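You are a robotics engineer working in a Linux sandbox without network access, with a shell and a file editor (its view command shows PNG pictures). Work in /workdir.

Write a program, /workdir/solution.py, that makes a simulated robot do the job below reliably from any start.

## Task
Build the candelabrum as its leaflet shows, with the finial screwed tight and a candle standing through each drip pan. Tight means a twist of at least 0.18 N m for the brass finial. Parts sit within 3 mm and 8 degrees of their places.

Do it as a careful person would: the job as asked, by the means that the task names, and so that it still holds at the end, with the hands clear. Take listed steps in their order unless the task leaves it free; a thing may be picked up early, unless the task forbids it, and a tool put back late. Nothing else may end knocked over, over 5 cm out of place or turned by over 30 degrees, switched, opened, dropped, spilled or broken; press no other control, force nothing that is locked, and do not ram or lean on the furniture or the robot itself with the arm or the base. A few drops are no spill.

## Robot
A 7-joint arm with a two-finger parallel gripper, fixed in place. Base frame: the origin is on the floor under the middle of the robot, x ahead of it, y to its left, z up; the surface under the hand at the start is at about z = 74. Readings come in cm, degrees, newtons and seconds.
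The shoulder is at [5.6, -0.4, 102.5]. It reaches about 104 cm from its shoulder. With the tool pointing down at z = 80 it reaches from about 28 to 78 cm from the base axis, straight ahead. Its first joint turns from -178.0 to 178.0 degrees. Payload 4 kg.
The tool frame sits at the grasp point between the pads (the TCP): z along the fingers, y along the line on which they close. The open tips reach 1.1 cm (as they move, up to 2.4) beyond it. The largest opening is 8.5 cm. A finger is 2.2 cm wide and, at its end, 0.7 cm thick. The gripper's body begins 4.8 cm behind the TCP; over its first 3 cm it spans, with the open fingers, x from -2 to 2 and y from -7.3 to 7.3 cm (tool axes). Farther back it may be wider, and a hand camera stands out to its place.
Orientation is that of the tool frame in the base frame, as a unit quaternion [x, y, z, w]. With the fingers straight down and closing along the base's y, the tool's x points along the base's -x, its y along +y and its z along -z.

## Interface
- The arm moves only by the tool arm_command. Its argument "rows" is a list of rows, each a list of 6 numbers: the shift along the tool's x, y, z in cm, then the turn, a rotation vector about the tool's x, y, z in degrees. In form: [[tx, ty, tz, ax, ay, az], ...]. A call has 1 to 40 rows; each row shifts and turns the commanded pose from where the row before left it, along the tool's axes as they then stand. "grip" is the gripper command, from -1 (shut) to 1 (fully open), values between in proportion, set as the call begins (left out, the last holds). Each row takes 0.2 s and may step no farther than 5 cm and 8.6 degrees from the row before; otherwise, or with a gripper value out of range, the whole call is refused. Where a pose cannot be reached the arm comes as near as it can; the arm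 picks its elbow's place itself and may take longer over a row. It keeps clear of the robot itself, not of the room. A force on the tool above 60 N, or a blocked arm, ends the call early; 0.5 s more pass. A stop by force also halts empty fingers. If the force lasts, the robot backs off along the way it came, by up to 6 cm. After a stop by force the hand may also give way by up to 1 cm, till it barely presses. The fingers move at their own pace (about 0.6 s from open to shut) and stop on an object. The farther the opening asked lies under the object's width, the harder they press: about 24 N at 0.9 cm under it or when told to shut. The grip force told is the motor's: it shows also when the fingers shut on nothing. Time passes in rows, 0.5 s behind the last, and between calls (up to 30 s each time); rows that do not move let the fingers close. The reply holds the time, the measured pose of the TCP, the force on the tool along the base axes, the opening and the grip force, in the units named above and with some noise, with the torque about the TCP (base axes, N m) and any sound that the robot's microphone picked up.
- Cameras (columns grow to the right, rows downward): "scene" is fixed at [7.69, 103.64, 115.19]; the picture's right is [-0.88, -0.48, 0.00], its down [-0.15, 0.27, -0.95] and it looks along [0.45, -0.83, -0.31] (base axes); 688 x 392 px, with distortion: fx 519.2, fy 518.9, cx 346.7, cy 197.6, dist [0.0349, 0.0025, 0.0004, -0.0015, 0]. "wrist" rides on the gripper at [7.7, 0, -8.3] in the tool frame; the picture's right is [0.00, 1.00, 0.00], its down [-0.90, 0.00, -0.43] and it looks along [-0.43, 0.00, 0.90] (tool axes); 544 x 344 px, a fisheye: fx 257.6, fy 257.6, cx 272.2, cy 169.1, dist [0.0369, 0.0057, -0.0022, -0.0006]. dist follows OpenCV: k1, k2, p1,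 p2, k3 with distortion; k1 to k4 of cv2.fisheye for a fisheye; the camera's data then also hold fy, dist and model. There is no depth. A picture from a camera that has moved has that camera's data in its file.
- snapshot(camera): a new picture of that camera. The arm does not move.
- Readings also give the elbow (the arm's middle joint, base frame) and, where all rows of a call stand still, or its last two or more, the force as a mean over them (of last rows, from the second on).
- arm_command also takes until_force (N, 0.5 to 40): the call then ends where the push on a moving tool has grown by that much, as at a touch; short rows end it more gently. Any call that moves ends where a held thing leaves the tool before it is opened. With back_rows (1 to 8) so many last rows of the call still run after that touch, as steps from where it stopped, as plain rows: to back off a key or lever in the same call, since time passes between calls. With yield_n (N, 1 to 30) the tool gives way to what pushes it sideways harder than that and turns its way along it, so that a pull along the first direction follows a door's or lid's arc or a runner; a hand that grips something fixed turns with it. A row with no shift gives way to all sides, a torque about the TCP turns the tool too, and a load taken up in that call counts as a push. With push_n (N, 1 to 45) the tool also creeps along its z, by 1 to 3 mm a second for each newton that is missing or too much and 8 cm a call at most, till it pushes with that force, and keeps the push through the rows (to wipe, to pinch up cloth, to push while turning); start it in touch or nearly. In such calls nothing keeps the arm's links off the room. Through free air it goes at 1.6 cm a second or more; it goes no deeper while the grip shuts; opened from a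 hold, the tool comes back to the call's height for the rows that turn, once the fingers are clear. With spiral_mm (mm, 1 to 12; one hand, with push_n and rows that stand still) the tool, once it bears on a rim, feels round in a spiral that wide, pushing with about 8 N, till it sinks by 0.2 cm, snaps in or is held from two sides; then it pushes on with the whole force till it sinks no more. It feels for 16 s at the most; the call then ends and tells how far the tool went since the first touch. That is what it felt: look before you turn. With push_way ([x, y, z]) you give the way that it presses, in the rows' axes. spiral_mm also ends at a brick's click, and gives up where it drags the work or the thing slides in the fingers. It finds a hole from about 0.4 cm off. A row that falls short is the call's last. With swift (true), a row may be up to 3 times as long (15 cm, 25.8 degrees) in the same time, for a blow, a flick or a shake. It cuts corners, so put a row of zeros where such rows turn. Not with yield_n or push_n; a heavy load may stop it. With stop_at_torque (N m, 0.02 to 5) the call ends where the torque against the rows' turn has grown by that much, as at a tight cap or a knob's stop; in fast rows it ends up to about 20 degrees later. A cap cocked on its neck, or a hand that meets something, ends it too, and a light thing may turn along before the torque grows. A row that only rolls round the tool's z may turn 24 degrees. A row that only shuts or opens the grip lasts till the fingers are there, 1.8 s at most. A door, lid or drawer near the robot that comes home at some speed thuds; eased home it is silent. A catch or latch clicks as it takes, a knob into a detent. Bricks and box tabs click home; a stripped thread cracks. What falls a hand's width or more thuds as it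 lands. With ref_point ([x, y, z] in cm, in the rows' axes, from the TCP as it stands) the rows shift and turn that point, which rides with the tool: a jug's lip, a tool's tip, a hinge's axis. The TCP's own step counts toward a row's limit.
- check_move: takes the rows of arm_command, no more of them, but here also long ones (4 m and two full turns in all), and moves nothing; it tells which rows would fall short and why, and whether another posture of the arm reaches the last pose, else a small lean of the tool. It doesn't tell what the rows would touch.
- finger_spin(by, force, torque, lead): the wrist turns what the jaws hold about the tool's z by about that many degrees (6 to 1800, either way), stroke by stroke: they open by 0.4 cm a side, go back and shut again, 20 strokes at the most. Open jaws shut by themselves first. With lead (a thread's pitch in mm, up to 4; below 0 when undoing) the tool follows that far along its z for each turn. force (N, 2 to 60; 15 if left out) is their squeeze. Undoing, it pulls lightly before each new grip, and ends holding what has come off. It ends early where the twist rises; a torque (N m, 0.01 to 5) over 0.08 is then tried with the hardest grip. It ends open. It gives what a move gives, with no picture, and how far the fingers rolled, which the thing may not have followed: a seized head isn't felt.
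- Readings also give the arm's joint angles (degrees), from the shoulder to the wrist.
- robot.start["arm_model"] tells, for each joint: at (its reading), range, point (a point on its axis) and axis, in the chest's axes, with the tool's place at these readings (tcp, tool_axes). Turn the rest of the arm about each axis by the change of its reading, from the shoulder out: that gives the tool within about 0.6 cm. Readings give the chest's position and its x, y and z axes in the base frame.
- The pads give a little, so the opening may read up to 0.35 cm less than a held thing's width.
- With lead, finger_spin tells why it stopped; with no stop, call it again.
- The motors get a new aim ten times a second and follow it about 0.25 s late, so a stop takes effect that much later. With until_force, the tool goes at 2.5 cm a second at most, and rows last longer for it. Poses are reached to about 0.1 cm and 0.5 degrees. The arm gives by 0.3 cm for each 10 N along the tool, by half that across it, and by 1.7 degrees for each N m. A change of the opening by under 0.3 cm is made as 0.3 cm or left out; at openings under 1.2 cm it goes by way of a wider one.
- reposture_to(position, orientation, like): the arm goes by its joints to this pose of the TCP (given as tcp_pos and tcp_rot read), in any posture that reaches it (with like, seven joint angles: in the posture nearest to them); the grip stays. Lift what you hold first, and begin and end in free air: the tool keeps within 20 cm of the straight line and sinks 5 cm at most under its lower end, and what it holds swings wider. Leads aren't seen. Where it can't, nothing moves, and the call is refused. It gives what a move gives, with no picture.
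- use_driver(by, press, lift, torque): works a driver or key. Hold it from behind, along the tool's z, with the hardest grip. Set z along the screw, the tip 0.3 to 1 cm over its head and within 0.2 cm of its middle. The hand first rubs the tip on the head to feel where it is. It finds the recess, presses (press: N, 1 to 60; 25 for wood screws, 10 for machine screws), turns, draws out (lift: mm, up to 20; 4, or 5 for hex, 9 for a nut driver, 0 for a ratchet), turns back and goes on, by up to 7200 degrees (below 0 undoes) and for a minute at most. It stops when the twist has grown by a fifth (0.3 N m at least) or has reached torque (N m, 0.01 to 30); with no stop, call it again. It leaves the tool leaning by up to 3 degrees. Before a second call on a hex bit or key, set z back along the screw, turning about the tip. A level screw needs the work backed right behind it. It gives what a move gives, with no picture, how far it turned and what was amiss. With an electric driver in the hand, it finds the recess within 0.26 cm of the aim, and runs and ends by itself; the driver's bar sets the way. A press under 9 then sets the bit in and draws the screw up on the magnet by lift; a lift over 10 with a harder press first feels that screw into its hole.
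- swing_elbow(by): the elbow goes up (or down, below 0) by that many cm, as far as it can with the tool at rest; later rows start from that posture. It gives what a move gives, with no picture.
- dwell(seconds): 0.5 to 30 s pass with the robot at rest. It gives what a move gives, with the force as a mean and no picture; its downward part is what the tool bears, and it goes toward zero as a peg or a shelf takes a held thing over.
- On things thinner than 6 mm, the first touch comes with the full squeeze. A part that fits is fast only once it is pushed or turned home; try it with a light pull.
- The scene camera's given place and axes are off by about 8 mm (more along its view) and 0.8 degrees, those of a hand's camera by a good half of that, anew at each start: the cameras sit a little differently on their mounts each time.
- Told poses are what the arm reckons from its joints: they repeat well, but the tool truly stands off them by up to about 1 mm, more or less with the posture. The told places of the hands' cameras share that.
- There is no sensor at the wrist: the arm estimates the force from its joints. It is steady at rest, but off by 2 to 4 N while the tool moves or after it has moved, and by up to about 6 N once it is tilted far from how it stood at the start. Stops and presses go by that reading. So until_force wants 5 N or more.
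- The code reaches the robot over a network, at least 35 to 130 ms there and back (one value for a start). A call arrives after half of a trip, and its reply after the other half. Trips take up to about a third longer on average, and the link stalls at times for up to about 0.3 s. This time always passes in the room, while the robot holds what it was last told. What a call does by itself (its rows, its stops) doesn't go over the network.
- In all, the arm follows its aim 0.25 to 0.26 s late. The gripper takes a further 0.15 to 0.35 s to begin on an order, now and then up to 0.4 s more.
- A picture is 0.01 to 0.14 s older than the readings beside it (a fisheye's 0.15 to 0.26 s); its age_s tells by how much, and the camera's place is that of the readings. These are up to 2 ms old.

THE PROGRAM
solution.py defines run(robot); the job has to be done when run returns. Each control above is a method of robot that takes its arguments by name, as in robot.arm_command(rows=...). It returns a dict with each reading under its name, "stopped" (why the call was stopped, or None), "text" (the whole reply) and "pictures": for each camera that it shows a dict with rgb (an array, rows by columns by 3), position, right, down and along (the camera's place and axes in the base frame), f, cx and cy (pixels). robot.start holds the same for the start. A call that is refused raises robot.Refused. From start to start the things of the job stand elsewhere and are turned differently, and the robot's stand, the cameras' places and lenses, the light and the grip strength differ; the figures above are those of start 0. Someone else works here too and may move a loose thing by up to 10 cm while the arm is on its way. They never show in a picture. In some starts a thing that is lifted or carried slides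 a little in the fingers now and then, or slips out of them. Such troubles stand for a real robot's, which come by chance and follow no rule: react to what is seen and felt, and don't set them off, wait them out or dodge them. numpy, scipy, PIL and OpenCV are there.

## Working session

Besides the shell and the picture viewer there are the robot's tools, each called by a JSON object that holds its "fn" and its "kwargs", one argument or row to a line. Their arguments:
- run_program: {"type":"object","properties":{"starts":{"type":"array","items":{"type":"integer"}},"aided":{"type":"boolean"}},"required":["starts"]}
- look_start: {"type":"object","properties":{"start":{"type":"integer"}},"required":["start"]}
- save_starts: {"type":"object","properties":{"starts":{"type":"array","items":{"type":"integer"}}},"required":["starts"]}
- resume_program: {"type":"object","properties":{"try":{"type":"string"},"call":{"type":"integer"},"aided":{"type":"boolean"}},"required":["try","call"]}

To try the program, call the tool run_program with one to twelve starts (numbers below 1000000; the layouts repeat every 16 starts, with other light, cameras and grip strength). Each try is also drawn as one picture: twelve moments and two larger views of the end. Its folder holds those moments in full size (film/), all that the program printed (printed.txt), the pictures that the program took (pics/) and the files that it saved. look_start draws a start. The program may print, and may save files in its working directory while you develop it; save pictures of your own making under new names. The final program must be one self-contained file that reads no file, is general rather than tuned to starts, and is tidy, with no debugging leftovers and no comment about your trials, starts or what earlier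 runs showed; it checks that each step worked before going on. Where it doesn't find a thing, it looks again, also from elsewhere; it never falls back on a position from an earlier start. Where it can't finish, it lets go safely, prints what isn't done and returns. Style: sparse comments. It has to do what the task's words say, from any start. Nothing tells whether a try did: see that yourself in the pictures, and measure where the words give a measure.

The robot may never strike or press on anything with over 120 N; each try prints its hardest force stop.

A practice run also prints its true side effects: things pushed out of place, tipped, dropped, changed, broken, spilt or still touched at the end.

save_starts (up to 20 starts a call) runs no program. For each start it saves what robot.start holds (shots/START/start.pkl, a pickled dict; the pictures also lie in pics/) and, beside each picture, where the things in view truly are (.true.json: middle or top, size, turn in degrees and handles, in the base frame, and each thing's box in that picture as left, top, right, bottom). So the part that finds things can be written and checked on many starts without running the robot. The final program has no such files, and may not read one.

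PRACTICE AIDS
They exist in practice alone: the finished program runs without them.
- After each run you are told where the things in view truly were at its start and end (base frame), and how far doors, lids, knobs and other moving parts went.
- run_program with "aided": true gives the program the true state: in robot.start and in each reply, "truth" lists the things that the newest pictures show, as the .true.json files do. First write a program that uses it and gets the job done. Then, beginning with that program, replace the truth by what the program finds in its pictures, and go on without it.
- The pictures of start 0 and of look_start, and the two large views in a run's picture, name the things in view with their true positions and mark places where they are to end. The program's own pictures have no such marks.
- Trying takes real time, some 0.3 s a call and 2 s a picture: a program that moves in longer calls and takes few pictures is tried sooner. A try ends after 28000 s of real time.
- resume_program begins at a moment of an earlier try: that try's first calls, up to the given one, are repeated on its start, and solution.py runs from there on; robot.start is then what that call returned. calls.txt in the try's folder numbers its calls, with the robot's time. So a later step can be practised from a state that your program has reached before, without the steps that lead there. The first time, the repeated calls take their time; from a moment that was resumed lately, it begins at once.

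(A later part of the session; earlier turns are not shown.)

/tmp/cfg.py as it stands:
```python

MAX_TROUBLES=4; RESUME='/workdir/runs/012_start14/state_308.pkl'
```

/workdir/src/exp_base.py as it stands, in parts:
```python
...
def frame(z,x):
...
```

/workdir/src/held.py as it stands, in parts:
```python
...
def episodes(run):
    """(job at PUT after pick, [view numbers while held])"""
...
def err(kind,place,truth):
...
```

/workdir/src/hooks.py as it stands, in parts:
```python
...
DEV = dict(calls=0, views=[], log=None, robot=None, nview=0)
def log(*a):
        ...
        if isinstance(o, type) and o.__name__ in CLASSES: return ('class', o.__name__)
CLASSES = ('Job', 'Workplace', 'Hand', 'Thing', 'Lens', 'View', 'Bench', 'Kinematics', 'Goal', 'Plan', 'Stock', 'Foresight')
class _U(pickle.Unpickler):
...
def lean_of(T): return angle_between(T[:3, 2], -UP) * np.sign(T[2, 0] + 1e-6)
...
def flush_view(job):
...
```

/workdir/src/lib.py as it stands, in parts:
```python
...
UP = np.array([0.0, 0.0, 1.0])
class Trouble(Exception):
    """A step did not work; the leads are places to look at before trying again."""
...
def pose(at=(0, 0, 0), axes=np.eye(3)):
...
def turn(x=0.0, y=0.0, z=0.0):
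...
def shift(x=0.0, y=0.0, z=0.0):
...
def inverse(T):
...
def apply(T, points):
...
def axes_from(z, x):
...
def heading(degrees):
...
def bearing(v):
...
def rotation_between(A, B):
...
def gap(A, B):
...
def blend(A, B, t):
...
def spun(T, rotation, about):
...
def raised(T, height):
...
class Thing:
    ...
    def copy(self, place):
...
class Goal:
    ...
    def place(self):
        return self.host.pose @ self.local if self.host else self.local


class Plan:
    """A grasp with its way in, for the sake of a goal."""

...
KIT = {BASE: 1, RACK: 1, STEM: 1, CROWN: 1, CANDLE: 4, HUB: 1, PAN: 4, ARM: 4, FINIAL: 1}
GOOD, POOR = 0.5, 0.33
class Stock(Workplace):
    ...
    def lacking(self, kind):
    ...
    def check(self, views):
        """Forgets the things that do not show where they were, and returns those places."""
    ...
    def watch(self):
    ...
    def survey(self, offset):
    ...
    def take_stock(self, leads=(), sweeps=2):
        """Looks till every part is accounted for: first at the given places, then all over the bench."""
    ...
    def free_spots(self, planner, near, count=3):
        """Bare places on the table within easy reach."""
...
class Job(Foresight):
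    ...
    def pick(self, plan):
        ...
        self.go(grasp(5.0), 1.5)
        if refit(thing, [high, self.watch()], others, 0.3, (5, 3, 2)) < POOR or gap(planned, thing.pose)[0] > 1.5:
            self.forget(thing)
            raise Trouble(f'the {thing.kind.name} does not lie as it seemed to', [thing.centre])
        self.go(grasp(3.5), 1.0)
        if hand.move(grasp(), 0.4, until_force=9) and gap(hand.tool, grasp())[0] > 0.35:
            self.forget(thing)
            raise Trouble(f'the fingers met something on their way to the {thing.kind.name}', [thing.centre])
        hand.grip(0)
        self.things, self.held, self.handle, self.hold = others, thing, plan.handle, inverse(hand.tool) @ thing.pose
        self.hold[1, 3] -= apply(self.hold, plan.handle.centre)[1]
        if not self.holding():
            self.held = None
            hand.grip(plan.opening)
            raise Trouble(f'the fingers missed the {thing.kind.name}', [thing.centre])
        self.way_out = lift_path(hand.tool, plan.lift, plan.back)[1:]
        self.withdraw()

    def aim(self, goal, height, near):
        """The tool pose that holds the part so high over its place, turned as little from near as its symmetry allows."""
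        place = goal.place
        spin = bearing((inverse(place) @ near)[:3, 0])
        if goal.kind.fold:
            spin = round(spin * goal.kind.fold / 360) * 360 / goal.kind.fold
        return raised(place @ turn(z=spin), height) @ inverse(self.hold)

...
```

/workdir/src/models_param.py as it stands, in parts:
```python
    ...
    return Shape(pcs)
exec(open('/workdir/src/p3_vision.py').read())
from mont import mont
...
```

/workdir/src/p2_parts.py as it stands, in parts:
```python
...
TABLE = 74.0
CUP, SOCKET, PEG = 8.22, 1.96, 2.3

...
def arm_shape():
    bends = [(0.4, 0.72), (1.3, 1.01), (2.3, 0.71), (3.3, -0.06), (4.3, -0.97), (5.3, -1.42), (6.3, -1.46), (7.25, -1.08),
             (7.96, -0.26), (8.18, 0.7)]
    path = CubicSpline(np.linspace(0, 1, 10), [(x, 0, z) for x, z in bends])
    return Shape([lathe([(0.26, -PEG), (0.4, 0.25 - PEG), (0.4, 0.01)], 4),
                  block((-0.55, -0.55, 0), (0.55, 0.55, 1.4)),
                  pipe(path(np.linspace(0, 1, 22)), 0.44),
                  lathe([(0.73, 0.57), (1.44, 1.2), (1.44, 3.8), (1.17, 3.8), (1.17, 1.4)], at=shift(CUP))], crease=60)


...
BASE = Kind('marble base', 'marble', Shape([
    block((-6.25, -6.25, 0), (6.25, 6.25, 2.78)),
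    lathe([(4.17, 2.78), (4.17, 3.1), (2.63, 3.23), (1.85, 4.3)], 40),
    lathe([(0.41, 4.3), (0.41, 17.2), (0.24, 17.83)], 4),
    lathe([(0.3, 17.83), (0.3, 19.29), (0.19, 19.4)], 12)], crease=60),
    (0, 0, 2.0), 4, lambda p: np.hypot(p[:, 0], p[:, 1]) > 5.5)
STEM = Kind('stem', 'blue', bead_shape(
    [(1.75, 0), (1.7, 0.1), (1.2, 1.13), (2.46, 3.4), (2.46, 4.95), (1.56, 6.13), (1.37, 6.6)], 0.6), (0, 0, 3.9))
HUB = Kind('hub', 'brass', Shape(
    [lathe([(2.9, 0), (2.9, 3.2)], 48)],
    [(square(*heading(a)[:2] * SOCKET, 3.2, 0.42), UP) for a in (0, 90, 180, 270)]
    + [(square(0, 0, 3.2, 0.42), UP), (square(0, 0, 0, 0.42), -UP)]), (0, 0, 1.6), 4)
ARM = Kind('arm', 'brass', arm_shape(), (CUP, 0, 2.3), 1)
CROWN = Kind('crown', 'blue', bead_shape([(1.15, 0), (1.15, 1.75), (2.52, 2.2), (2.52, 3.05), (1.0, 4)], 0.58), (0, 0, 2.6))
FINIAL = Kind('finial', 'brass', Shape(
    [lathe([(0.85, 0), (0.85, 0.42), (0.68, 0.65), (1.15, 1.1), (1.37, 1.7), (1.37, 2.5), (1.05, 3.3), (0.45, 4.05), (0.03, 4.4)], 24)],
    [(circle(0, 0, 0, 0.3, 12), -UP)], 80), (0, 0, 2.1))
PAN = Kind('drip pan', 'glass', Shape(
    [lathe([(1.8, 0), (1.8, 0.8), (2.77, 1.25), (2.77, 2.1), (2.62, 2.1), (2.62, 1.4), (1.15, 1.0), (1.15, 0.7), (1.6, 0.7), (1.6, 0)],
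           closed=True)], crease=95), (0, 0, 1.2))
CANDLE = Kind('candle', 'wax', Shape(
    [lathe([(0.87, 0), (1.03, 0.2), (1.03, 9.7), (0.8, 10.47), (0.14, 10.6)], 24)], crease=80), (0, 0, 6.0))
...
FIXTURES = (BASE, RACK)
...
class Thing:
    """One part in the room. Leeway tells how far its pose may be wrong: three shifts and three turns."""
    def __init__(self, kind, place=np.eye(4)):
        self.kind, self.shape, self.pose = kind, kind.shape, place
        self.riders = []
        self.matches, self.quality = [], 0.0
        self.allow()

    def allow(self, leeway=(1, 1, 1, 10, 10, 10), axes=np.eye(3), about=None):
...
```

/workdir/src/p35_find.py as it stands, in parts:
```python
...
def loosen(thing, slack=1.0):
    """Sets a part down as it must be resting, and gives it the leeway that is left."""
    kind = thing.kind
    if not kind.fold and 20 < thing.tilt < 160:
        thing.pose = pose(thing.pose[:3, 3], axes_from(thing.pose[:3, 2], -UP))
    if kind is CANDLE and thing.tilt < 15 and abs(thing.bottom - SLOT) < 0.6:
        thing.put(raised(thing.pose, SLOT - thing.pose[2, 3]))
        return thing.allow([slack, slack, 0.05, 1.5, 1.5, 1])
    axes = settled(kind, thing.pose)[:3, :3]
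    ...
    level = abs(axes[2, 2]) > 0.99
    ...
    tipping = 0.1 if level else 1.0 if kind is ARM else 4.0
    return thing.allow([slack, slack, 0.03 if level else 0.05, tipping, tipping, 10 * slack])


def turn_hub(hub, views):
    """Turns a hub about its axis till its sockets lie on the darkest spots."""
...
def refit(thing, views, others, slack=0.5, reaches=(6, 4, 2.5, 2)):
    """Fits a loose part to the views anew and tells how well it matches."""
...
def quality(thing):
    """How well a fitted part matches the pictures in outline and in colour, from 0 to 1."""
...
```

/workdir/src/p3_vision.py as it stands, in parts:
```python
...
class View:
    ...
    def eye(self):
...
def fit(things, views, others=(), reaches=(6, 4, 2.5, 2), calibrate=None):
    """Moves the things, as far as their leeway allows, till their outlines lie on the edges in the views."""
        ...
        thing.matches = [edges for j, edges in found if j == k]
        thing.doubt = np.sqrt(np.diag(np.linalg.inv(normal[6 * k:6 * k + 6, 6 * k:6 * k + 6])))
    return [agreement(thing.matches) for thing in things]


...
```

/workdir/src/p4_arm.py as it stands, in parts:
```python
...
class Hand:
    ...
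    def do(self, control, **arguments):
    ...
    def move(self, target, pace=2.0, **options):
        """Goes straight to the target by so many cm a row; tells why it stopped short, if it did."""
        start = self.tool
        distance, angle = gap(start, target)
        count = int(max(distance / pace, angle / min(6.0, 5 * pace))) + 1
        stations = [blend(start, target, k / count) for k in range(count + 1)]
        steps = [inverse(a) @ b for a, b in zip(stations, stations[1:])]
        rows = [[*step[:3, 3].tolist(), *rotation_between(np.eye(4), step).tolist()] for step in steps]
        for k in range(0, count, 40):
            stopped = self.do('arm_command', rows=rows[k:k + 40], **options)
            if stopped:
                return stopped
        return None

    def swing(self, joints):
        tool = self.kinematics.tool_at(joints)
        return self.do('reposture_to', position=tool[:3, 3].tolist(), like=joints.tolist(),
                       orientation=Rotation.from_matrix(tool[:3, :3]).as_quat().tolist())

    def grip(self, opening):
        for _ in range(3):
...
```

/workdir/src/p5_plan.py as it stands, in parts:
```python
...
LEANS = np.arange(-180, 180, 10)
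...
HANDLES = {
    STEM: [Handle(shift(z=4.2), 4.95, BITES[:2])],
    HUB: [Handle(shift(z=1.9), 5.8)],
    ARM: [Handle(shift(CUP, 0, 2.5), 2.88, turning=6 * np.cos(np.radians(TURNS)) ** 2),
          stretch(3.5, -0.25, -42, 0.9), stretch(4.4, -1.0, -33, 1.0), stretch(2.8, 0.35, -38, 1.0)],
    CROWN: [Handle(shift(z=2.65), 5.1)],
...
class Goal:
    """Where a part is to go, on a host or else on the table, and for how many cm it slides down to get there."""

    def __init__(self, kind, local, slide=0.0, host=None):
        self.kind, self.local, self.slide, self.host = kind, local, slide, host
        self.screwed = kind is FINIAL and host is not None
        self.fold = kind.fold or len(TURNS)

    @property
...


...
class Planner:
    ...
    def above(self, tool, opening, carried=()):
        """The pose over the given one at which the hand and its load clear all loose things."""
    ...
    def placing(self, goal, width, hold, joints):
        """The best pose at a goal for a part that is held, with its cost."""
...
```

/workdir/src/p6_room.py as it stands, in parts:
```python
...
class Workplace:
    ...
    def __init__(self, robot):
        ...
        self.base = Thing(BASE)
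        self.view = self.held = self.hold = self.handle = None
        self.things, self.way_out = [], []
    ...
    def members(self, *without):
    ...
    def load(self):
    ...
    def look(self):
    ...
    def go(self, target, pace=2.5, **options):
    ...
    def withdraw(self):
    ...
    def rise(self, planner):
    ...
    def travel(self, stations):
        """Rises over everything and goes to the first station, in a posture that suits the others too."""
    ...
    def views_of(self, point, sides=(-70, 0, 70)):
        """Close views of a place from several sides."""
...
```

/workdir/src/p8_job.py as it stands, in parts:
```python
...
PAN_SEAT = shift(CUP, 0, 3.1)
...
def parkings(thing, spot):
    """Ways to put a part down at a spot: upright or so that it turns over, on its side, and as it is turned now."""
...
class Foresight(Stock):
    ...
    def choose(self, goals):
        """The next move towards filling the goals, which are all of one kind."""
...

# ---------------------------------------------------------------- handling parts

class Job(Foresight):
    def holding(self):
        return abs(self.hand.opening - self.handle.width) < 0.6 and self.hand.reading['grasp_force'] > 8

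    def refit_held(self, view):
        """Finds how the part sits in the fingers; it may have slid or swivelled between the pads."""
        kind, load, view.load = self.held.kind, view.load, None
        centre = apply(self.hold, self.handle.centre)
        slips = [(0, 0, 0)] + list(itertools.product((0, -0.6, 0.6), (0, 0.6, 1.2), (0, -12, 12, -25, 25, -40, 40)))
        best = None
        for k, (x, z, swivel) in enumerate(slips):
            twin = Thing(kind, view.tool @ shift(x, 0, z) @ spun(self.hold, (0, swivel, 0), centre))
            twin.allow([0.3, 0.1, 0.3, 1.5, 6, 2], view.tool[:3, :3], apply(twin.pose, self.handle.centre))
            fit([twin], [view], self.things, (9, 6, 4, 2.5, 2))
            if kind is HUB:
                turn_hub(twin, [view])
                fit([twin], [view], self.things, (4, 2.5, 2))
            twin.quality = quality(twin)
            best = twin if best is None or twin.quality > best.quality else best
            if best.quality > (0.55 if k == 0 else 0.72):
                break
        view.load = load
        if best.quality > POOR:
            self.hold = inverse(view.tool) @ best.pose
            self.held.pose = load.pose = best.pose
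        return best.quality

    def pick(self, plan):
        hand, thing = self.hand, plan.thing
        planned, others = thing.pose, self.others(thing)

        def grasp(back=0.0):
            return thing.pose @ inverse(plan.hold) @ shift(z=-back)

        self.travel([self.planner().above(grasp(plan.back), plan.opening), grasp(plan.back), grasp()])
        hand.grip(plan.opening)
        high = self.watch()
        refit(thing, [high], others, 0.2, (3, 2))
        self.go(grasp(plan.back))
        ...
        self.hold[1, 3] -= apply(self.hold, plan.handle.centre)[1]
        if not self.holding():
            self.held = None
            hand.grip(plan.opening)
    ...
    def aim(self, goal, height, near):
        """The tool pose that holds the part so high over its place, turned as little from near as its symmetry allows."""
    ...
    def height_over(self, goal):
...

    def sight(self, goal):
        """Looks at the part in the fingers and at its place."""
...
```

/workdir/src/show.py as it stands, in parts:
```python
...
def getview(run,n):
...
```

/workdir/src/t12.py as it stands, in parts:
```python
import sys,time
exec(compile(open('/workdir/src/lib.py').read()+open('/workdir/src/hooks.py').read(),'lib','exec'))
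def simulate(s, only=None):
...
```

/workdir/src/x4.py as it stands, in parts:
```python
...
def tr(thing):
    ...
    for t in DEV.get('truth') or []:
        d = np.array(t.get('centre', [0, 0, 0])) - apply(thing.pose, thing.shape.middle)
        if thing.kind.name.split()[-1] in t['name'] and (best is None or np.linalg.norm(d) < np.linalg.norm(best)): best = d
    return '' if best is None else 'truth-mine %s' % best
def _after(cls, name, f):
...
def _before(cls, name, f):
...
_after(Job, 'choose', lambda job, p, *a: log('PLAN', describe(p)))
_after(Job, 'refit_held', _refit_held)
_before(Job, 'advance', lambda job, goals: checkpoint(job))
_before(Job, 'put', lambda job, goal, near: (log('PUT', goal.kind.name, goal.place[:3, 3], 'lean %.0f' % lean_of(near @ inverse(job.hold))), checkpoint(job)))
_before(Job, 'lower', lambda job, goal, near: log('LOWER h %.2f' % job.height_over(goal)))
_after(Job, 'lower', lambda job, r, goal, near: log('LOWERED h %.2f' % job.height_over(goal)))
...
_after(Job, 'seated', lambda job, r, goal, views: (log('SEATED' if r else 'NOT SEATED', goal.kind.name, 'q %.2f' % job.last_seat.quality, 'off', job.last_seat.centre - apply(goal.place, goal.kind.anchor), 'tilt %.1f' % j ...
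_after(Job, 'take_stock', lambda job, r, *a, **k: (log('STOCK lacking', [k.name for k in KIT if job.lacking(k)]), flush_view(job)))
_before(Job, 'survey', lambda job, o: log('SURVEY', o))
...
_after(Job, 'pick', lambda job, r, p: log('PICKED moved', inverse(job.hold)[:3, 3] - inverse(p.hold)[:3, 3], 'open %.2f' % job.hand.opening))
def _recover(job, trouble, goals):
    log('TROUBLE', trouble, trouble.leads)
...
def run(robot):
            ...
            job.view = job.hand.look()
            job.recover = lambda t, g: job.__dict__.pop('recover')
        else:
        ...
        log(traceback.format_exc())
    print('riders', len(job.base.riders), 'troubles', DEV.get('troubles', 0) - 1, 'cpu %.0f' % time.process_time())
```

View /workdir/v/a.png

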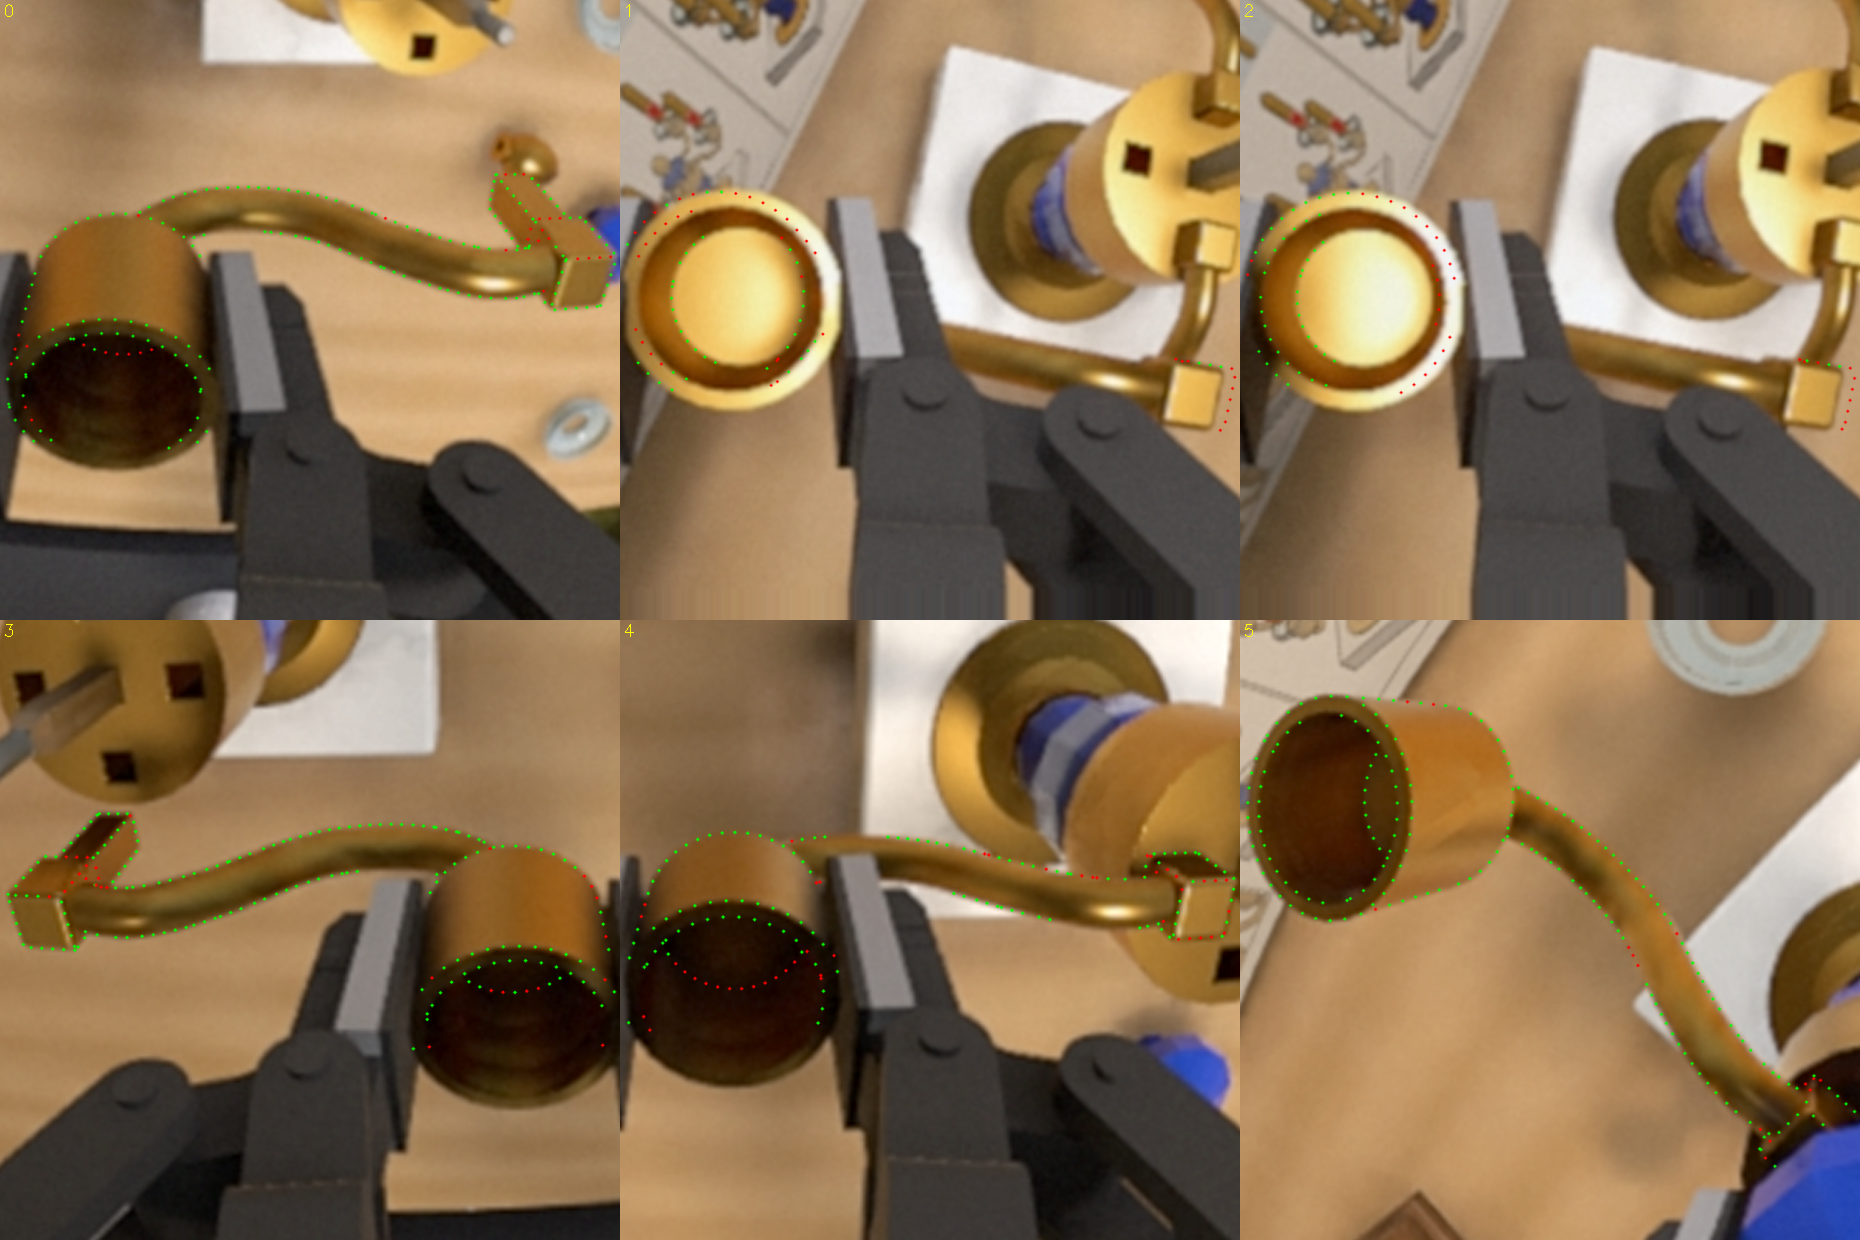

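```bash
cd /workdir/src; python - <<'E'
s=open('p2_parts.py').read()
s=s.replace("CUP, SOCKET, PEG = 8.22, 1.96, 2.3","CUP, SOCKET, PEG = 8.2, 1.95, 2.33")
s=s.replace("""bends = [(0.4, 0.72), (1.3, 1.01), (2.3, 0.71), (3.3, -0.06), (4.3, -0.97), (5.3, -1.42), (6.3, -1.46), (7.25, -1.08),
             (7.96, -0.26), (8.18, 0.7)]""","""bends = [(0.4, 0.66), (1.3, 1.0), (2.3, 0.7), (3.3, -0.07), (4.3, -0.98), (5.3, -1.44), (6.3, -1.49), (7.25, -1.11),
             (7.97, -0.28), (8.15, 0.7)]""")
s=s.replace("22)), 0.44)","22)), 0.435)").replace("[(0.73, 0.57), (1.44, 1.2), (1.44, 3.8), (1.17, 3.8), (1.17, 1.4)]","[(0.75, 0.55), (1.44, 1.16), (1.44, 3.8), (1.21, 3.8), (1.21, 1.6)]")
s=s.replace("(2.52, 2.2), (2.52, 3.05)","(2.56, 2.2), (2.56, 3.05)")
s=s.replace("    return 0.06, 0.03","")
s=s.replace("        self.riders = []\n        self.matches, self.quality = [], 0.0\n","        self.riders = []\n        self.matches, self.quality = [], 0.0\n")
open('p2_parts.py','w').write(s)

s=open('p35_find.py').read()
s=s.replace("[slack, slack, 0.03 if level else 0.05, tipping, tipping, 10 * slack]","[slack, slack, 0.015 if level else 0.04, tipping, tipping, 10 * slack]")
open('p35_find.py','w').write(s)

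s=open('p3_vision.py').read()
s=s.replace("""        thing.doubt = np.sqrt(np.diag(np.linalg.inv(normal[6 * k:6 * k + 6, 6 * k:6 * k + 6])))
""","")
open('p3_vision.py','w').write(s)

s=open('p5_plan.py').read()
s=s.replace('''    """Where a part is to go, on a host or else on the table, and for how many cm it slides down to get there."""

    def __init__(self, kind, local, slide=0.0, host=None):
        self.kind, self.local, self.slide, self.host = kind, local, slide, host
''','''    """Where a part is to go, on a host or else on the table, and for how many cm it slides down to get there.
    From within the last bit of that way it needs no more guiding."""

    def __init__(self, kind, local, slide=0.0, last_bit=1.0, host=None):
        self.kind, self.local, self.slide, self.last_bit, self.host = kind, local, slide, last_bit, host
''')
open('p5_plan.py','w').write(s)

s=open('p4_arm.py').read()
s=s.replace('''        distance, angle = gap(start, target)
        count = int(max(distance / pace, angle / min(6.0, 5 * pace))) + 1
        stations = [blend(start, target, k / count) for k in range(count + 1)]
        steps = [inverse(a) @ b for a, b in zip(stations, stations[1:])]
        rows = [[*step[:3, 3].tolist(), *rotation_between(np.eye(4), step).tolist()] for step in steps]
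        for k in range(0, count, 40):
            stopped = self.do('arm_command', rows=rows[k:k + 40], **options)
            if stopped:
                return stopped
        return None
''','''        distance, angle = gap(start, target)
        count = int(max(distance / pace, angle / min(6.0, 5 * pace))) + 1
        return self.follow([blend(start, target, (k + 1) / count) for k in range(count)], **options)

    def follow(self, stations, **options):
        steps = [inverse(a) @ b for a, b in zip([self.tool, *stations], stations)]
        rows = [[*step[:3, 3].tolist(), *rotation_between(np.eye(4), step).tolist()] for step in steps]
        for k in range(0, len(rows), 40):
            stopped = self.do('arm_command', rows=rows[k:k + 40], **options)
            if stopped:
                return stopped
        return None

    def press(self, stations, **options):
        """Passes the stations while bearing down lightly."""
        return self.follow(stations, push_n=7, push_way=(-self.tool[2, :3]).tolist(), **options)
''')
open('p4_arm.py','w').write(s)

s=open('p6_room.py').read()
s=s.replace("self.view = self.held = self.hold = self.handle = None","self.view = self.held = self.hold = self.grasped = self.handle = None")
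open('p6_room.py','w').write(s)

s=open('p8_job.py').read()
head=s[:s.index("# ---------------------------------------------------------------- handling parts")]
pick=s[s.index("    def pick(self, plan):"):s.index("    def sight(self, goal):")]
pick=pick.replace("""        if not self.holding():
            self.held = None""","""        self.grasped = self.hold
        if not self.holding():
            self.held = None""")
s=head+'''# ---------------------------------------------------------------- handling parts

SLIDES = list(itertools.product((0, 0.6, 1.2), (0, -0.6, 0.6), (0, -12, 12, -25, 25, -40, 40)))


class Handling(Foresight):
    def holding(self):
        return abs(self.hand.opening - self.handle.width) < 0.6 and self.hand.reading['grasp_force'] > 8

    def fit_in_hand(self, view, hold, leeway):
        twin = Thing(self.held.kind, view.tool @ hold)
        axes = axes_from(twin.pose[:3, :3] @ self.handle.frame[:3, 2], view.tool[:3, 1])
        fit([twin.allow(leeway, axes, apply(twin.pose, self.handle.centre))], [view], self.things, (6, 4, 2.5, 2))
        twin.quality = quality(twin)
        return twin

    def refit_held(self, view):
        """Finds how the part sits in the fingers: as it was taken, unless it shows to have slid or swivelled."""
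        load, view.load = view.load, None
        centre = apply(self.grasped, self.handle.centre)
        best = steady = self.fit_in_hand(view, self.grasped, [0.04, 0.025, 0.025, 0.4, 0.2, 1.0])
        moved = np.linalg.norm(steady.pivot - apply(view.tool, centre)) > 0.17 or gap(view.tool @ self.grasped, steady.pose)[1] > 2.5
        if moved or steady.quality < GOOD:
            for down, aside, swivel in SLIDES:
                start = pose(-down * view.tool[2, :3]) @ shift(aside) @ spun(self.grasped, (0, swivel, 0), centre)
                twin = self.fit_in_hand(view, start, [0.05, 0.08, 0.3, 4, 1, 3])
                if twin.kind is HUB:
                    turn_hub(twin, [view])
                    twin = self.fit_in_hand(view, inverse(view.tool) @ twin.pose, [0.05, 0.08, 0.3, 4, 1, 3])
                if twin.quality > max(best.quality, steady.quality + 0.1) or moved and best is steady and twin.quality > steady.quality - 0.03:
                    best = twin
                if best.quality > 0.62:
                    break
        view.load = load
        if best.quality > POOR:
            self.hold = inverse(view.tool) @ best.pose
            self.held.pose = load.pose = best.pose
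            if best is not steady:
                self.grasped = self.hold
        return best.quality

'''+pick+'''    def refit_base(self, views):
        refit(self.base, views, self.others(self.base), 0.2, (4, 2.5, 2))
        self.base.quality = max(self.base.quality, GOOD)

    def sight(self, goal):
        """Looks at the part in the fingers and at its place."""
        view = self.look()
        if not self.holding() or self.refit_held(view) < 0.25:
            raise Trouble(f'the {goal.kind.name} does not show in the fingers')
        leads = self.check([view])
        if leads:
            raise Trouble('something is no longer where it was', leads)
        if goal.host:
            self.refit_base([view])
        if goal.host not in (None, self.base):
            fit([goal.host.allow([0.04, 0.04, 0.01, 0.1, 0.1, 1.0], about=goal.host.pose[:3, 3])], [view], self.things, (4, 2.5, 2))

    def settle(self, target):
        for _ in range(3):
            self.go(target, 1.0)
            distance, angle = gap(self.hand.tool, target)
            if distance < 0.035 and angle < 0.2:
                break

    def lower(self, goal):
        """Slides the part straight down till it bears on something."""
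        hand = self.hand
        home = raised(hand.tool, -self.height_over(goal))
        for height, pace in ((goal.slide - 3, 0.1), (1.0, 0.4), (-0.8, 0.08)):
            for _ in range(2):
                before = self.height_over(goal)
                if height > -0.8 and not 0.9 < height < before:
                    break
                stopped = hand.move(raised(home, height), pace, until_force=7 if pace < 0.2 else 9)
                if not self.holding():
                    raise Trouble(f'the {goal.kind.name} left the fingers')
                if not stopped:
                    break
                if pace < 0.2 or before - self.height_over(goal) < 0.3:
                    return
                pace = 0.15

    def coax(self, goal):
        """Helps a part on that has stuck: feels round for the hole if it stands on the rim, else rocks it."""
        hand, tool = self.hand, self.hand.tool
        if self.height_over(goal) > goal.slide - 0.4:
            hand.press([tool] * 5, spiral_mm=3)
        else:
            foot = apply(tool @ self.hold, (0, 0, -1.0 * (goal.kind is ARM)))
            twist = 7.0 if goal.kind is HUB else 2.0
            hand.press([spun(tool, np.sin(t / 2) ** 0.5 * np.array([2 * np.cos(3 * t), 2 * np.sin(3 * t), twist * np.sin(2 * t)]), foot)
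                        for t in np.linspace(0, 2 * np.pi - 1e-9, 40)])

    def put(self, goal, near):
        planner, hand, hold = self.planner(), self.hand, self.hold
        vantage = self.vantage(goal, near)
        high = planner.above(vantage, hand.opening, self.load)
        self.travel([high, vantage, self.aim(goal, goal.slide, near), self.aim(goal, 0, near)])
        self.sight(goal)
        for attempt in range(3):
            if gap(hold, self.hold)[0] > 1.2 or gap(hold, self.hold)[1] > 8:
                raise Trouble(f'the {goal.kind.name} has slid in the fingers')
            vantage = self.vantage(goal, near)
            if attempt or gap(hand.tool, vantage)[0] > 1.5:
                self.go(vantage, 1.5)
                self.sight(goal)
            self.go(self.aim(goal, goal.slide + 1.8, near), 1.0)
            self.settle(self.aim(goal, goal.slide + 0.5, near))
            self.way_out = [self.aim(goal, goal.slide + 1.8, near)]
            self.lower(goal)
            for _ in range(2 * bool(goal.host)):
                height = self.height_over(goal)
                if height > goal.last_bit and (attempt or height < goal.slide - 0.4):
                    self.coax(goal)
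                    self.lower(goal)
            self.refit_held(self.look())
            if self.height_over(goal) < goal.last_bit:
                return
            self.way_out.insert(0, raised(hand.tool, goal.slide + 0.5 - self.height_over(goal)))
            self.withdraw()
        raise Trouble(f'the {goal.kind.name} does not go home')

    def let_go(self):
        thing, hand = self.held, self.hand
        thing.pose = hand.tool @ self.hold
        hand.grip(self.handle.width + 1.2)
        self.held = None
        self.way_out = [hand.tool @ shift(z=-5)]
        return thing

    def destination(self, goals):
        """The goal that the held part can best be brought to, else a place on the table, and its pose there."""
        planner, thing = self.planner(), self.held
        spots = ([goal for goal in sum(parkings(thing, spot), [])] for spot in self.free_spots(planner, thing.centre))
        for targets in itertools.chain([goals], spots):
            options = [(*planner.placing(goal, self.handle.width, self.hold, self.hand.joints), goal) for goal in targets]
            cost, near, goal = min(options, key=cost_of, default=(np.inf, None, None))
            if np.isfinite(cost):
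                return goal, near
        raise Trouble(f'there is no place to put the {thing.kind.name} down')


# ---------------------------------------------------------------- the job

TWIST, PITCH = 0.28, 1.25
SAG = spun(np.eye(4), (0, 2, 0), (0, 0, -PEG / 2))


class Job(Handling):
    tight = False

    def steps(self):
        base = self.base
        yield [Goal(STEM, shift(z=4.4), 15.0, 1.0, base)]
        yield [Goal(HUB, shift(z=11.0), 8.4, 0.8, base)]
        hub = next(rider for rider in base.riders if rider.kind is HUB)
        yield [Goal(ARM, turn(z=a) @ shift(SOCKET, 0, 3.2), PEG, 0.3, hub) for a in (0, 90, 180, 270)]
        yield [Goal(CROWN, shift(z=14.25), 5.15, 1.0, base)]
        yield [Goal(FINIAL, shift(z=18.25), 1.2, 1.0, base)]
        arms = [rider for rider in base.riders if rider.kind is ARM]
        yield [Goal(PAN, PAN_SEAT, 0.7, 0.3, arm) for arm in arms]
        yield [Goal(CANDLE, shift(CUP, 0, 1.65), 3.6, 1.0, arm) for arm in arms]

    def rider_at(self, goal):
        return next((rider for rider in self.base.riders if rider.kind is goal.kind and gap(rider.pose, goal.place)[0] < 1.5), None)

    def open_goals(self):
        """What is left of the first step that is not done."""
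        left = ([goal for goal in goals if not self.rider_at(goal) or goal.screwed and not self.tight] for goals in self.steps())
        return next(filter(None, left), [])

    def seen_at(self, goal, views):
        """How much too high a part shows at a goal, or None if the views do not show it there."""
        others = [member for member in self.members() if member is not self.rider_at(goal)]
        others = [Thing(member.kind, member.pose) for member in others]
        rest = goal.place @ SAG if goal.kind is ARM else goal.place
        parts = [Thing(goal.kind, raised(rest, height)) for height in (0, 0.7)]
        for part in parts:
            fit([part.allow([0.04, 0.04, 0.08, 0.5, 0.5, 1.0], about=part.pose[:3, 3])], views, others, (5, 4, 2.5, 2))
            part.quality = quality(part)
        part = parts[parts[1].quality > parts[0].quality + 0.1]
        aside = np.linalg.norm((part.pose - rest)[:2, 3])
        return part.pose[2, 3] - rest[2, 3] if part.quality > 0.36 and aside < 0.3 and part.tilt < 7 else None

    def seated(self, goal, views):
        """Whether the views show a part at the goal; if so it counts as built in from now on."""
        self.refit_base(views)
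        height = self.seen_at(goal, views)
        there = height is not None and -0.5 < height < (1.3 if goal.screwed else 0.3)
        rider = self.rider_at(goal)
        if rider and not there:
            self.base.riders.remove(rider)
        if there and not rider:
            self.base.riders.append(Thing(goal.kind, goal.place @ SAG if goal.kind is ARM else goal.place))
        return there

    def screw(self, goal):
        """Spins the finial between the fingers down its thread till it is tight."""
        hand, stops = self.hand, 0
        for _ in range(10):
            stopped = hand.do('finger_spin', by=90 if stops else 1080, force=15, torque=TWIST, lead=PITCH)
            self.held, self.way_out = None, [hand.tool @ shift(z=-5)]
            stops = stops + 1 if stopped and 'torque asked' in stopped else 0
            view = self.look()
            self.refit_base([view])
            height = self.seen_at(goal, [view])
            if height is None:
                raise Trouble('the finial does not show on the rod', [goal.place[:3, 3]])
            if stops > 1 and height < 0.35:
                self.tight = self.seated(goal, [view])
                return
            if stops > 1:
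                break
        self.unscrew(goal)

    def unscrew(self, goal):
        """Takes off a finial that has bound or will not take."""
        hand = self.hand
        for _ in range(3):
            hand.do('finger_spin', by=-1080, force=30, lead=-PITCH)
            if hand.reading['grasp_force'] > 8:
                break
        hand.grip(HANDLES[FINIAL][0].width + 1.6)
        self.way_out = [hand.tool @ shift(z=-5)]
        raise Trouble('the finial does not screw down', [goal.place[:3, 3]])

    def return_to_finial(self, goal):
        hand, handle = self.hand, HANDLES[FINIAL][0]
        hold = inverse(handle.frame @ handle.styles[len(LEANS) // 2, 0, 0])
        cost, place = self.planner(self.rider_at(goal)).placing(goal, handle.width, hold, hand.joints)
        if not np.isfinite(cost):
            raise Trouble('the finial cannot be reached from above')
        self.hold = hold
        self.travel([self.planner().above(self.aim(goal, 6, place), 4.4), self.aim(goal, 6, place), self.aim(goal, 0, place)])
        hand.grip(handle.width + 1.6)
        self.go(self.aim(goal, 6, place))
        view = self.watch()
        self.refit_base([view])
        height = self.seen_at(goal, [view])
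        if height is None:
            raise Trouble('the finial does not show on the rod', [goal.place[:3, 3]])
        self.way_out = [self.aim(goal, 6, place)]
        self.settle(self.aim(goal, 3.5, place))
        self.go(self.aim(goal, max(height, 0), place), 0.4, until_force=9)

    def advance(self, goals):
        """Makes one move with one part."""
        if not self.held and self.rider_at(goals[0]):
            self.return_to_finial(goals[0])
            return self.screw(goals[0])
        if self.held:
            goals = [goal for goal in goals if goal.kind is self.held.kind and not self.handle.spare]
        else:
            plan = self.choose(goals)
            self.pick(plan)
            goals = [plan.goal]
        goal, near = self.destination(goals)
        self.put(goal, near)
        if goal.screwed:
            return self.screw(goal)
        thing = self.let_go()
        self.withdraw()
        view = self.look()
        if not goal.host and refit(thing, [view], self.things, 0.4) > GOOD:
            self.things.append(thing)
        elif not goal.host:
            self.take_stock([thing.centre])
        elif not self.seated(goal, [view]):
            raise Trouble(f'the {goal.kind.name} does not sit right', [goal.place[:3, 3]])

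    def recover(self, trouble, setbacks):
        """Finds out how things stand after a step has failed for so many times in a row."""
        leads = trouble.leads
        if self.held and not self.holding():
            leads.insert(0, self.hand.tool[:3, 3] * [1, 1, 0] + (TABLE + 2) * UP)
            self.held = None
        self.withdraw()
        goals = [goal for goal in self.open_goals() if self.lacking(goal.kind) or self.rider_at(goal)]
        if goals and not self.lacking(BASE) and any(np.linalg.norm((lead - self.base.centre)[:2]) < 16 for lead in leads):
            views = self.views_of(apply(self.base.pose, (0, 0, 14)))
            leads += self.check(views)
            for goal in goals * (not self.lacking(BASE)):
                self.seated(goal, views)
        if setbacks % 3 == 2 and not leads:
            leads = self.survey(4 * setbacks % 26 - 13)
        self.take_stock(leads)

    def inspect(self):
        """Looks the finished piece over; a part that is not in its place counts as loose again."""
        views = self.views_of(apply(self.base.pose, (0, 0, 14)))
        leads = self.check(views)
        if not leads:
            leads = [goal.place[:3, 3] for goals in self.steps() for goal in goals
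                     if goal.kind in (PAN, CANDLE) and not self.seated(goal, views)]
        if leads:
            raise Trouble('the finished piece does not look right', leads)

    def build(self):
        moves, setbacks, trouble = collections.Counter(), 0, Trouble('nothing has been seen yet')
        while True:
            moves[len(self.base.riders)] += 1
            if moves[len(self.base.riders)] > 24:
                raise trouble or Trouble('no move leads further')
            try:
                if trouble:
                    self.recover(trouble, setbacks)
                    trouble = None
                elif self.open_goals():
                    self.advance(self.open_goals())
                    setbacks = 0
                else:
                    return self.inspect()
            except Trouble as setback:
                trouble, setbacks = setback, setbacks + 1

    def retire(self):
        """Puts down what is held, as gently as still can be, and takes the hand away."""
        for _ in range(3):
            try:
                if self.held and self.holding():
                    self.advance([])
                return self.rise(self.planner())
            except Trouble:
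                continue


def run(robot):
    job = Job(robot)
    try:
        job.build()
    except Trouble as trouble:
        job.retire()
        missing = [f'{KIT[kind] - count} {kind.name}' for kind in KIT if kind not in FIXTURES
                   for count in [sum(rider.kind is kind for rider in job.base.riders)] if count < KIT[kind]]
        print(f'Not finished, as {trouble}. Not in place: {", ".join(missing) or "nothing"}. Finial tight: {job.tight}.')
'''
open('p8_job.py','w').write(s)
E
grep -n "doubt" p*.py; grep -n "Goal(" p*.py | head -20
```

```text
p7_stock.py:54:        """Adds what the views show of the lacking parts of a kind; returns the places of doubtful matches."""
p8_job.py:11:    return Goal(kind, raised(place, TABLE - apply(place, kind.hull)[:, 2].min()))
p8_job.py:317:        yield [Goal(STEM, shift(z=4.4), 15.0, 1.0, base)]
p8_job.py:318:        yield [Goal(HUB, shift(z=11.0), 8.4, 0.8, base)]
p8_job.py:320:        yield [Goal(ARM, turn(z=a) @ shift(SOCKET, 0, 3.2), PEG, 0.3, hub) for a in (0, 90, 180, 270)]
p8_job.py:321:        yield [Goal(CROWN, shift(z=14.25), 5.15, 1.0, base)]
p8_job.py:322:        yield [Goal(FINIAL, shift(z=18.25), 1.2, 1.0, base)]
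p8_job.py:324:        yield [Goal(PAN, PAN_SEAT, 0.7, 0.3, arm) for arm in arms]
p8_job.py:325:        yield [Goal(CANDLE, shift(CUP, 0, 1.65), 3.6, 1.0, arm) for arm in arms]
```

```bash
cd /workdir/src; python - <<'E'
s=open('p5_plan.py').read()
s=s.replace('''        return self.host.pose @ self.local if self.host else self.local
''','''        return self.host.pose @ self.local if self.host else self.local

    def raised(self, T, height):
        return pose(height * (self.host.pose[:3, 2] if self.host else UP)) @ T
''')
open('p5_plan.py','w').write(s)
s=open('p8_job.py').read()
s=s.replace("return raised(place @ turn(z=spin), height) @ inverse(self.hold)","return goal.raised(place @ turn(z=spin), height) @ inverse(self.hold)")
s=s.replace("home = raised(hand.tool, -self.height_over(goal))","home = goal.raised(hand.tool, -self.height_over(goal))")
s=s.replace("hand.move(raised(home, height), pace,","hand.move(goal.raised(home, height), pace,")
s=s.replace("self.way_out.insert(0, raised(hand.tool,","self.way_out.insert(0, goal.raised(hand.tool,")
s=s.replace('''        hand.grip(HANDLES[FINIAL][0].width + 1.6)
        self.way_out = [hand.tool @ shift(z=-5)]
        raise Trouble('the finial does not screw down', [goal.place[:3, 3]])
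''','''        hand.grip(0)
        self.handle, self.way_out = HANDLES[FINIAL][0], [hand.tool @ shift(z=-5)]
        if hand.move(hand.tool @ shift(z=-1.5), 0.1, until_force=7) or not self.holding():
            hand.grip(self.handle.width + 1.6)
        else:
            self.base.riders = [rider for rider in self.base.riders if rider.kind is not FINIAL]
            self.held = Thing(FINIAL, hand.tool @ self.hold)
        raise Trouble('the finial does not screw down', [goal.place[:3, 3]])
''')
s=s.replace("        self.hold = hold\n        self.travel","        self.hold = self.grasped = hold\n        self.travel")
s=s.replace("""        for _ in range(10):
            stopped = hand.do('finger_spin'""","""        for turns in range(10):
            stopped = hand.do('finger_spin'""")
s=s.replace("""            if stops > 1:
                break
""","""            if stops > 1 or turns > 2 and height > 0.7:
                break
""")
open('p8_job.py','w').write(s)

s=open('hooks.py').read()
s=s.replace("'Stock', 'Foresight')","'Stock', 'Foresight', 'Handling')")
open('hooks.py','w').write(s)
s=open('x4.py').read()
import re
a=s.index("_before(Job, 'lower'"); b=s.index("_after(Job, 'take_stock'")
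s=s[:a]+'''_after(Job, 'lower', lambda job, r, goal: log('LOWERED h %.2f' % job.height_over(goal)))
_before(Job, 'coax', lambda job, goal: log('COAX'))
_after(Job, 'coax', lambda job, r, goal: log('COAXED h %.2f' % job.height_over(goal)))
_after(Job, 'sight', lambda job, r, goal: (log('  sight base', job.base.pose[:3, 3], 'yaw %.1f' % bearing(job.base.pose[:3, 0]), 'q %.2f' % quality(job.base), 'goal', goal.place[:3, 3]), flush_view(job)))
_quality = quality
def quality(thing):
    q = _quality(thing); DEV.setdefault('qs', []).append((q, thing.pose[:3, 3].copy(), thing.tilt)); del DEV['qs'][:-2]
    return q
_after(Job, 'seen_at', lambda job, r, goal, views: log('  seen', goal.kind.name, r and '%.2f' % r, *['(q %.2f off %s tilt %.1f)' % (q, p - goal.place[:3, 3], t) for q, p, t in DEV['qs']]))
_after(Job, 'seated', lambda job, r, goal, views: (log('SEATED' if r else 'NOT SEATED', goal.kind.name), flush_view(job)))
'''+s[b:]
s=s.replace("_after(Job, 'refit_held', _refit_held)",'''_rh = Job.refit_held
def _rh2(job, view):
    g = job.grasped; q = _rh(job, view)
    d = inverse(g) @ job.hold; c = job.handle.centre
    log('  held q %.2f' % q, 'SLID' if job.grasped is not g else '', 'd', apply(job.hold, c) - apply(g, c), rotation_between(g, job.hold), 'tilt %.1f' % job.held.tilt, tr(job.held)); flush_view(job)
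    return q
Job.refit_held = _rh2''')
s=s.replace("d = np.array(t.get('centre', [0, 0, 0])) - apply(thing.pose, thing.shape.middle)","d = np.array(t.get('centre', [0, 0, 0])) - apply(thing.pose, thing.shape.middle + [0, 0, 0.2 * (thing.kind is CANDLE)])")
s=s.replace("""(best is None or np.linalg.norm(d) < np.linalg.norm(best)): best = d
    return '' if best is None else 'truth-mine %s' % best""","""(best is None or np.linalg.norm(d) < np.linalg.norm(best)): best = d; tt = t.get('tilt')
    return '' if best is None else 'true %s %s' % (tt, best)""")
s=s.replace("def _recover(job, trouble, goals):","def _recover(job, trouble, n):")
s=s.replace("def run(robot):",'''START = int(os.getcwd().split('start')[-1]) if 'start' in os.getcwd() else -1
if START in globals().get('INJECT', ()):
    _aim = Job.aim; rng = np.random.default_rng(START); ERR = {}
    def aim(job, goal, height, near):
        T = _aim(job, goal, height, near); n = len(job.base.riders)
        if not goal.host or DEV.get('troubles', 0) > DEV.setdefault(('t', n), DEV.get('troubles', 0)): return T
        if n not in ERR:
            way = heading(rng.uniform(0, 360))
            ERR[n] = (way * 0.3, 0 * UP) if goal.kind is not ARM and goal.kind is not HUB or n % 2 == START // 2 % 2 else (0 * UP, way * 3.5 if goal.kind is ARM else 9 * UP)
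            log('INJECT', ERR[n])
        return pose(ERR[n][0]) @ spun(T, ERR[n][1], apply(T @ job.hold, (0, 0, -PEG * (goal.kind is ARM))))
    Job.aim = aim
def _torque(job, r, goal):
    hand = job.hand; out = []
    if not job.tight: return
    for a in (-8, 4, 4): hand.follow([hand.tool @ turn(z=a)])
    hand.do('dwell', seconds=0.6); m0 = hand.reading['wrist_torque'][2]
    hand.grip(0)
    for k in range(8):
        hand.do('arm_command', rows=[[0, 0, 0, 0, 0, 0.5]]); hand.do('dwell', seconds=0.6); out.append(hand.reading['wrist_torque'][2] - m0)
        if abs(out[-1]) > 0.3: break
    hand.grip(4.2); log('TORQUES', np.array(out))
if globals().get('MEASURE'): _after(Job, 'screw', _torque)
def run(robot):''')
s=s.replace("'cpu %.0f' % time.process_time())","'cpu %.0f' % time.process_time(), 'rss', __import__('resource').getrusage(0).ru_maxrss // 1024)")
s=s.replace("job.recover = lambda t, g:","job.recover = lambda t, g:")
open('x4.py','w').write(s)
E
cat > dv.sh <<'E'
#!/bin/bash
# dv.sh MAX_TROUBLES [state file] [python settings]
cd /workdir/src; echo -e "\nMAX_TROUBLES=$1; RESUME='$2'; $3" > /tmp/cfg.py; ../build.sh lib.py; ../build.sh ../solution.py hooks.py /tmp/cfg.py x4.py; python -m py_compile ../solution.py && echo built; python -m pyflakes lib.py 2>/dev/null
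E
./dv.sh 10 "" "INJECT=(2,14); MEASURE=1"
cat > /tmp/th.py <<'E'
import sys; sys.path.insert(0,'/workdir/src')
from held import *
for run in sys.argv[1:]:
    for job,ns in episodes(run):
        job.grasped=job.hold; g=job.hold
        for n in ns[:3]:
            v,things,truth=getview(run,n); k=job.held.kind
            job.things=[t for t in things[:-1]]; v.load=Thing(k,v.tool@job.hold)
            t0=time.time(); g0=job.grasped; q=job.refit_held(v)
            e1,t=err(k,job.held.pose,truth)
            ax=axes_from(UP,np.cross(v.tool[:3,1],UP))
            print(run[4:],n,k.name,'lean %.0f'%lean_of(v.tool),'q %.2f'%q,'SLID' if job.grasped is not g0 else '',e1@ax if t else '','%.1f'%job.held.tilt,'true',t and t['tilt'],'%.1fs'%(time.time()-t0))
E
python /tmp/th.py 012_start2 012_start14 013_start14 | awk 'NR%3!=1'
```

```text
built
start2 17 stem lean 50 q 0.76  [ 0.    0.04 -0.09] 0.3 true 1 0.0s
start2 21 hub lean 30 q 0.82  [ 0.08  0.01 -0.12] 0.2 true 0 0.0s
start2 23 hub lean 30 q 0.79  [ 0.13 -0.05 -0.13] 0.4 true 0 0.0s
start2 29 arm lean 0 q 0.77  [ 0.04 -0.04 -0.02] 0.3 true 1 0.0s
start2 31 arm lean -1 q 0.75  [ 0.04 -0.06 -0.04] 0.7 true 1 0.0s
start2 35 arm lean 0 q 0.66  [ 0.04 -0.03  0.02] 0.5 true 1 0.0s
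start2 37 arm lean 2 q 0.65  [ 0.02 -0.03 -0.04] 0.9 true 1 0.0s
start2 44 arm lean 40 q 0.77 SLID [-0.04  0.   -0.04] 3.9 true 1 0.1s
start2 46 arm lean 41 q 0.72  [-0.02 -0.04  0.01] 5.5 true 4 0.0s
start14 16 stem lean 50 q 0.77  [ 0.1  -0.01 -0.07] 0.2 true 0 0.0s
start14 21 hub lean 30 q 0.84  [ 0.06 -0.02 -0.07] 0.3 true 0 0.0s
start14 22 hub lean 29 q 0.86  [ 0.09  0.07 -0.13] 0.4 true 1 0.0s
start14 27 arm lean -0 q 0.72  [0.04 0.11 0.03] 0.7 true 1 0.0s
start14 28 arm lean 1 q 0.73  [0.03 0.09 0.03] 1.0 true 0 0.0s
start14 33 arm lean 10 q 0.60  [ 0.13  0.05 -0.12] 0.4 true 1 0.0s
start14 34 arm lean 10 q 0.63  [ 0.11  0.03 -0.11] 0.8 true 1 0.0s
start14 39 arm lean 10 q 0.70  [-0.    0.06  0.02] 0.6 true 1 0.0s
start14 40 arm lean 10 q 0.68  [0.01 0.1  0.02] 1.1 true 1 0.0s
start14 45 arm lean -71 q 0.70  [ 0.05  0.06 -0.02] 1.0 true 1 0.0s
start14 46 arm lean -70 q 0.68  [ 0.04 -0.01  0.01] 0.7 true 1 0.0s
start14 54 crown lean -0 q 0.57  [ 0.    0.08 -0.05] 0.4 true 0 0.0s
start14 55 crown lean 1 q 0.46  [0.03 0.07 0.01] 0.9 true 1 2.4s
start14 6 finial lean 50 q 0.67   0.3 true None 0.0s
start14 7 finial lean 49 q 0.66   0.9 true None 0.0s
start14 12 finial lean 0 q 0.62 SLID  2.3 true None 1.8s
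start14 13 finial lean -2 q 0.59   0.8 true None 0.0s
start14 29 drip pan lean 1 q 0.56  [-0.02  0.04 -0.01] 1.1 true 1 0.0s
start14 30 drip pan lean 2 q 0.55  [-0.08  0.03 -0.01] 2.0 true 2 0.0s
start14 35 drip pan lean 28 q 0.69  [ 0.05  0.07 -0.04] 2.1 true 2 0.0s
start14 36 drip pan lean 28 q 0.67  [ 0.07  0.09 -0.05] 2.4 true 2 0.0s
start14 41 drip pan lean 2 q 0.54  [ 0.02  0.1  -0.03] 1.4 true 2 0.0s
start14 42 drip pan lean 1 q 0.62 SLID [0.07 0.08 0.02] 2.9 true 1 2.2s
start14 47 drip pan lean 18 q 0.53  [0.01 0.1  0.  ] 2.9 true 3 0.0s
start14 48 drip pan lean 17 q 0.66  [0.06 0.11 0.  ] 3.5 true 3 0.0s
start14 53 candle lean 12 q 0.69 SLID [-0.05  0.08  0.16] 0.4 true 1 0.1s
start14 54 candle lean 12 q 0.53  [-0.05  0.06  0.13] 1.1 true 2 0.0s
```

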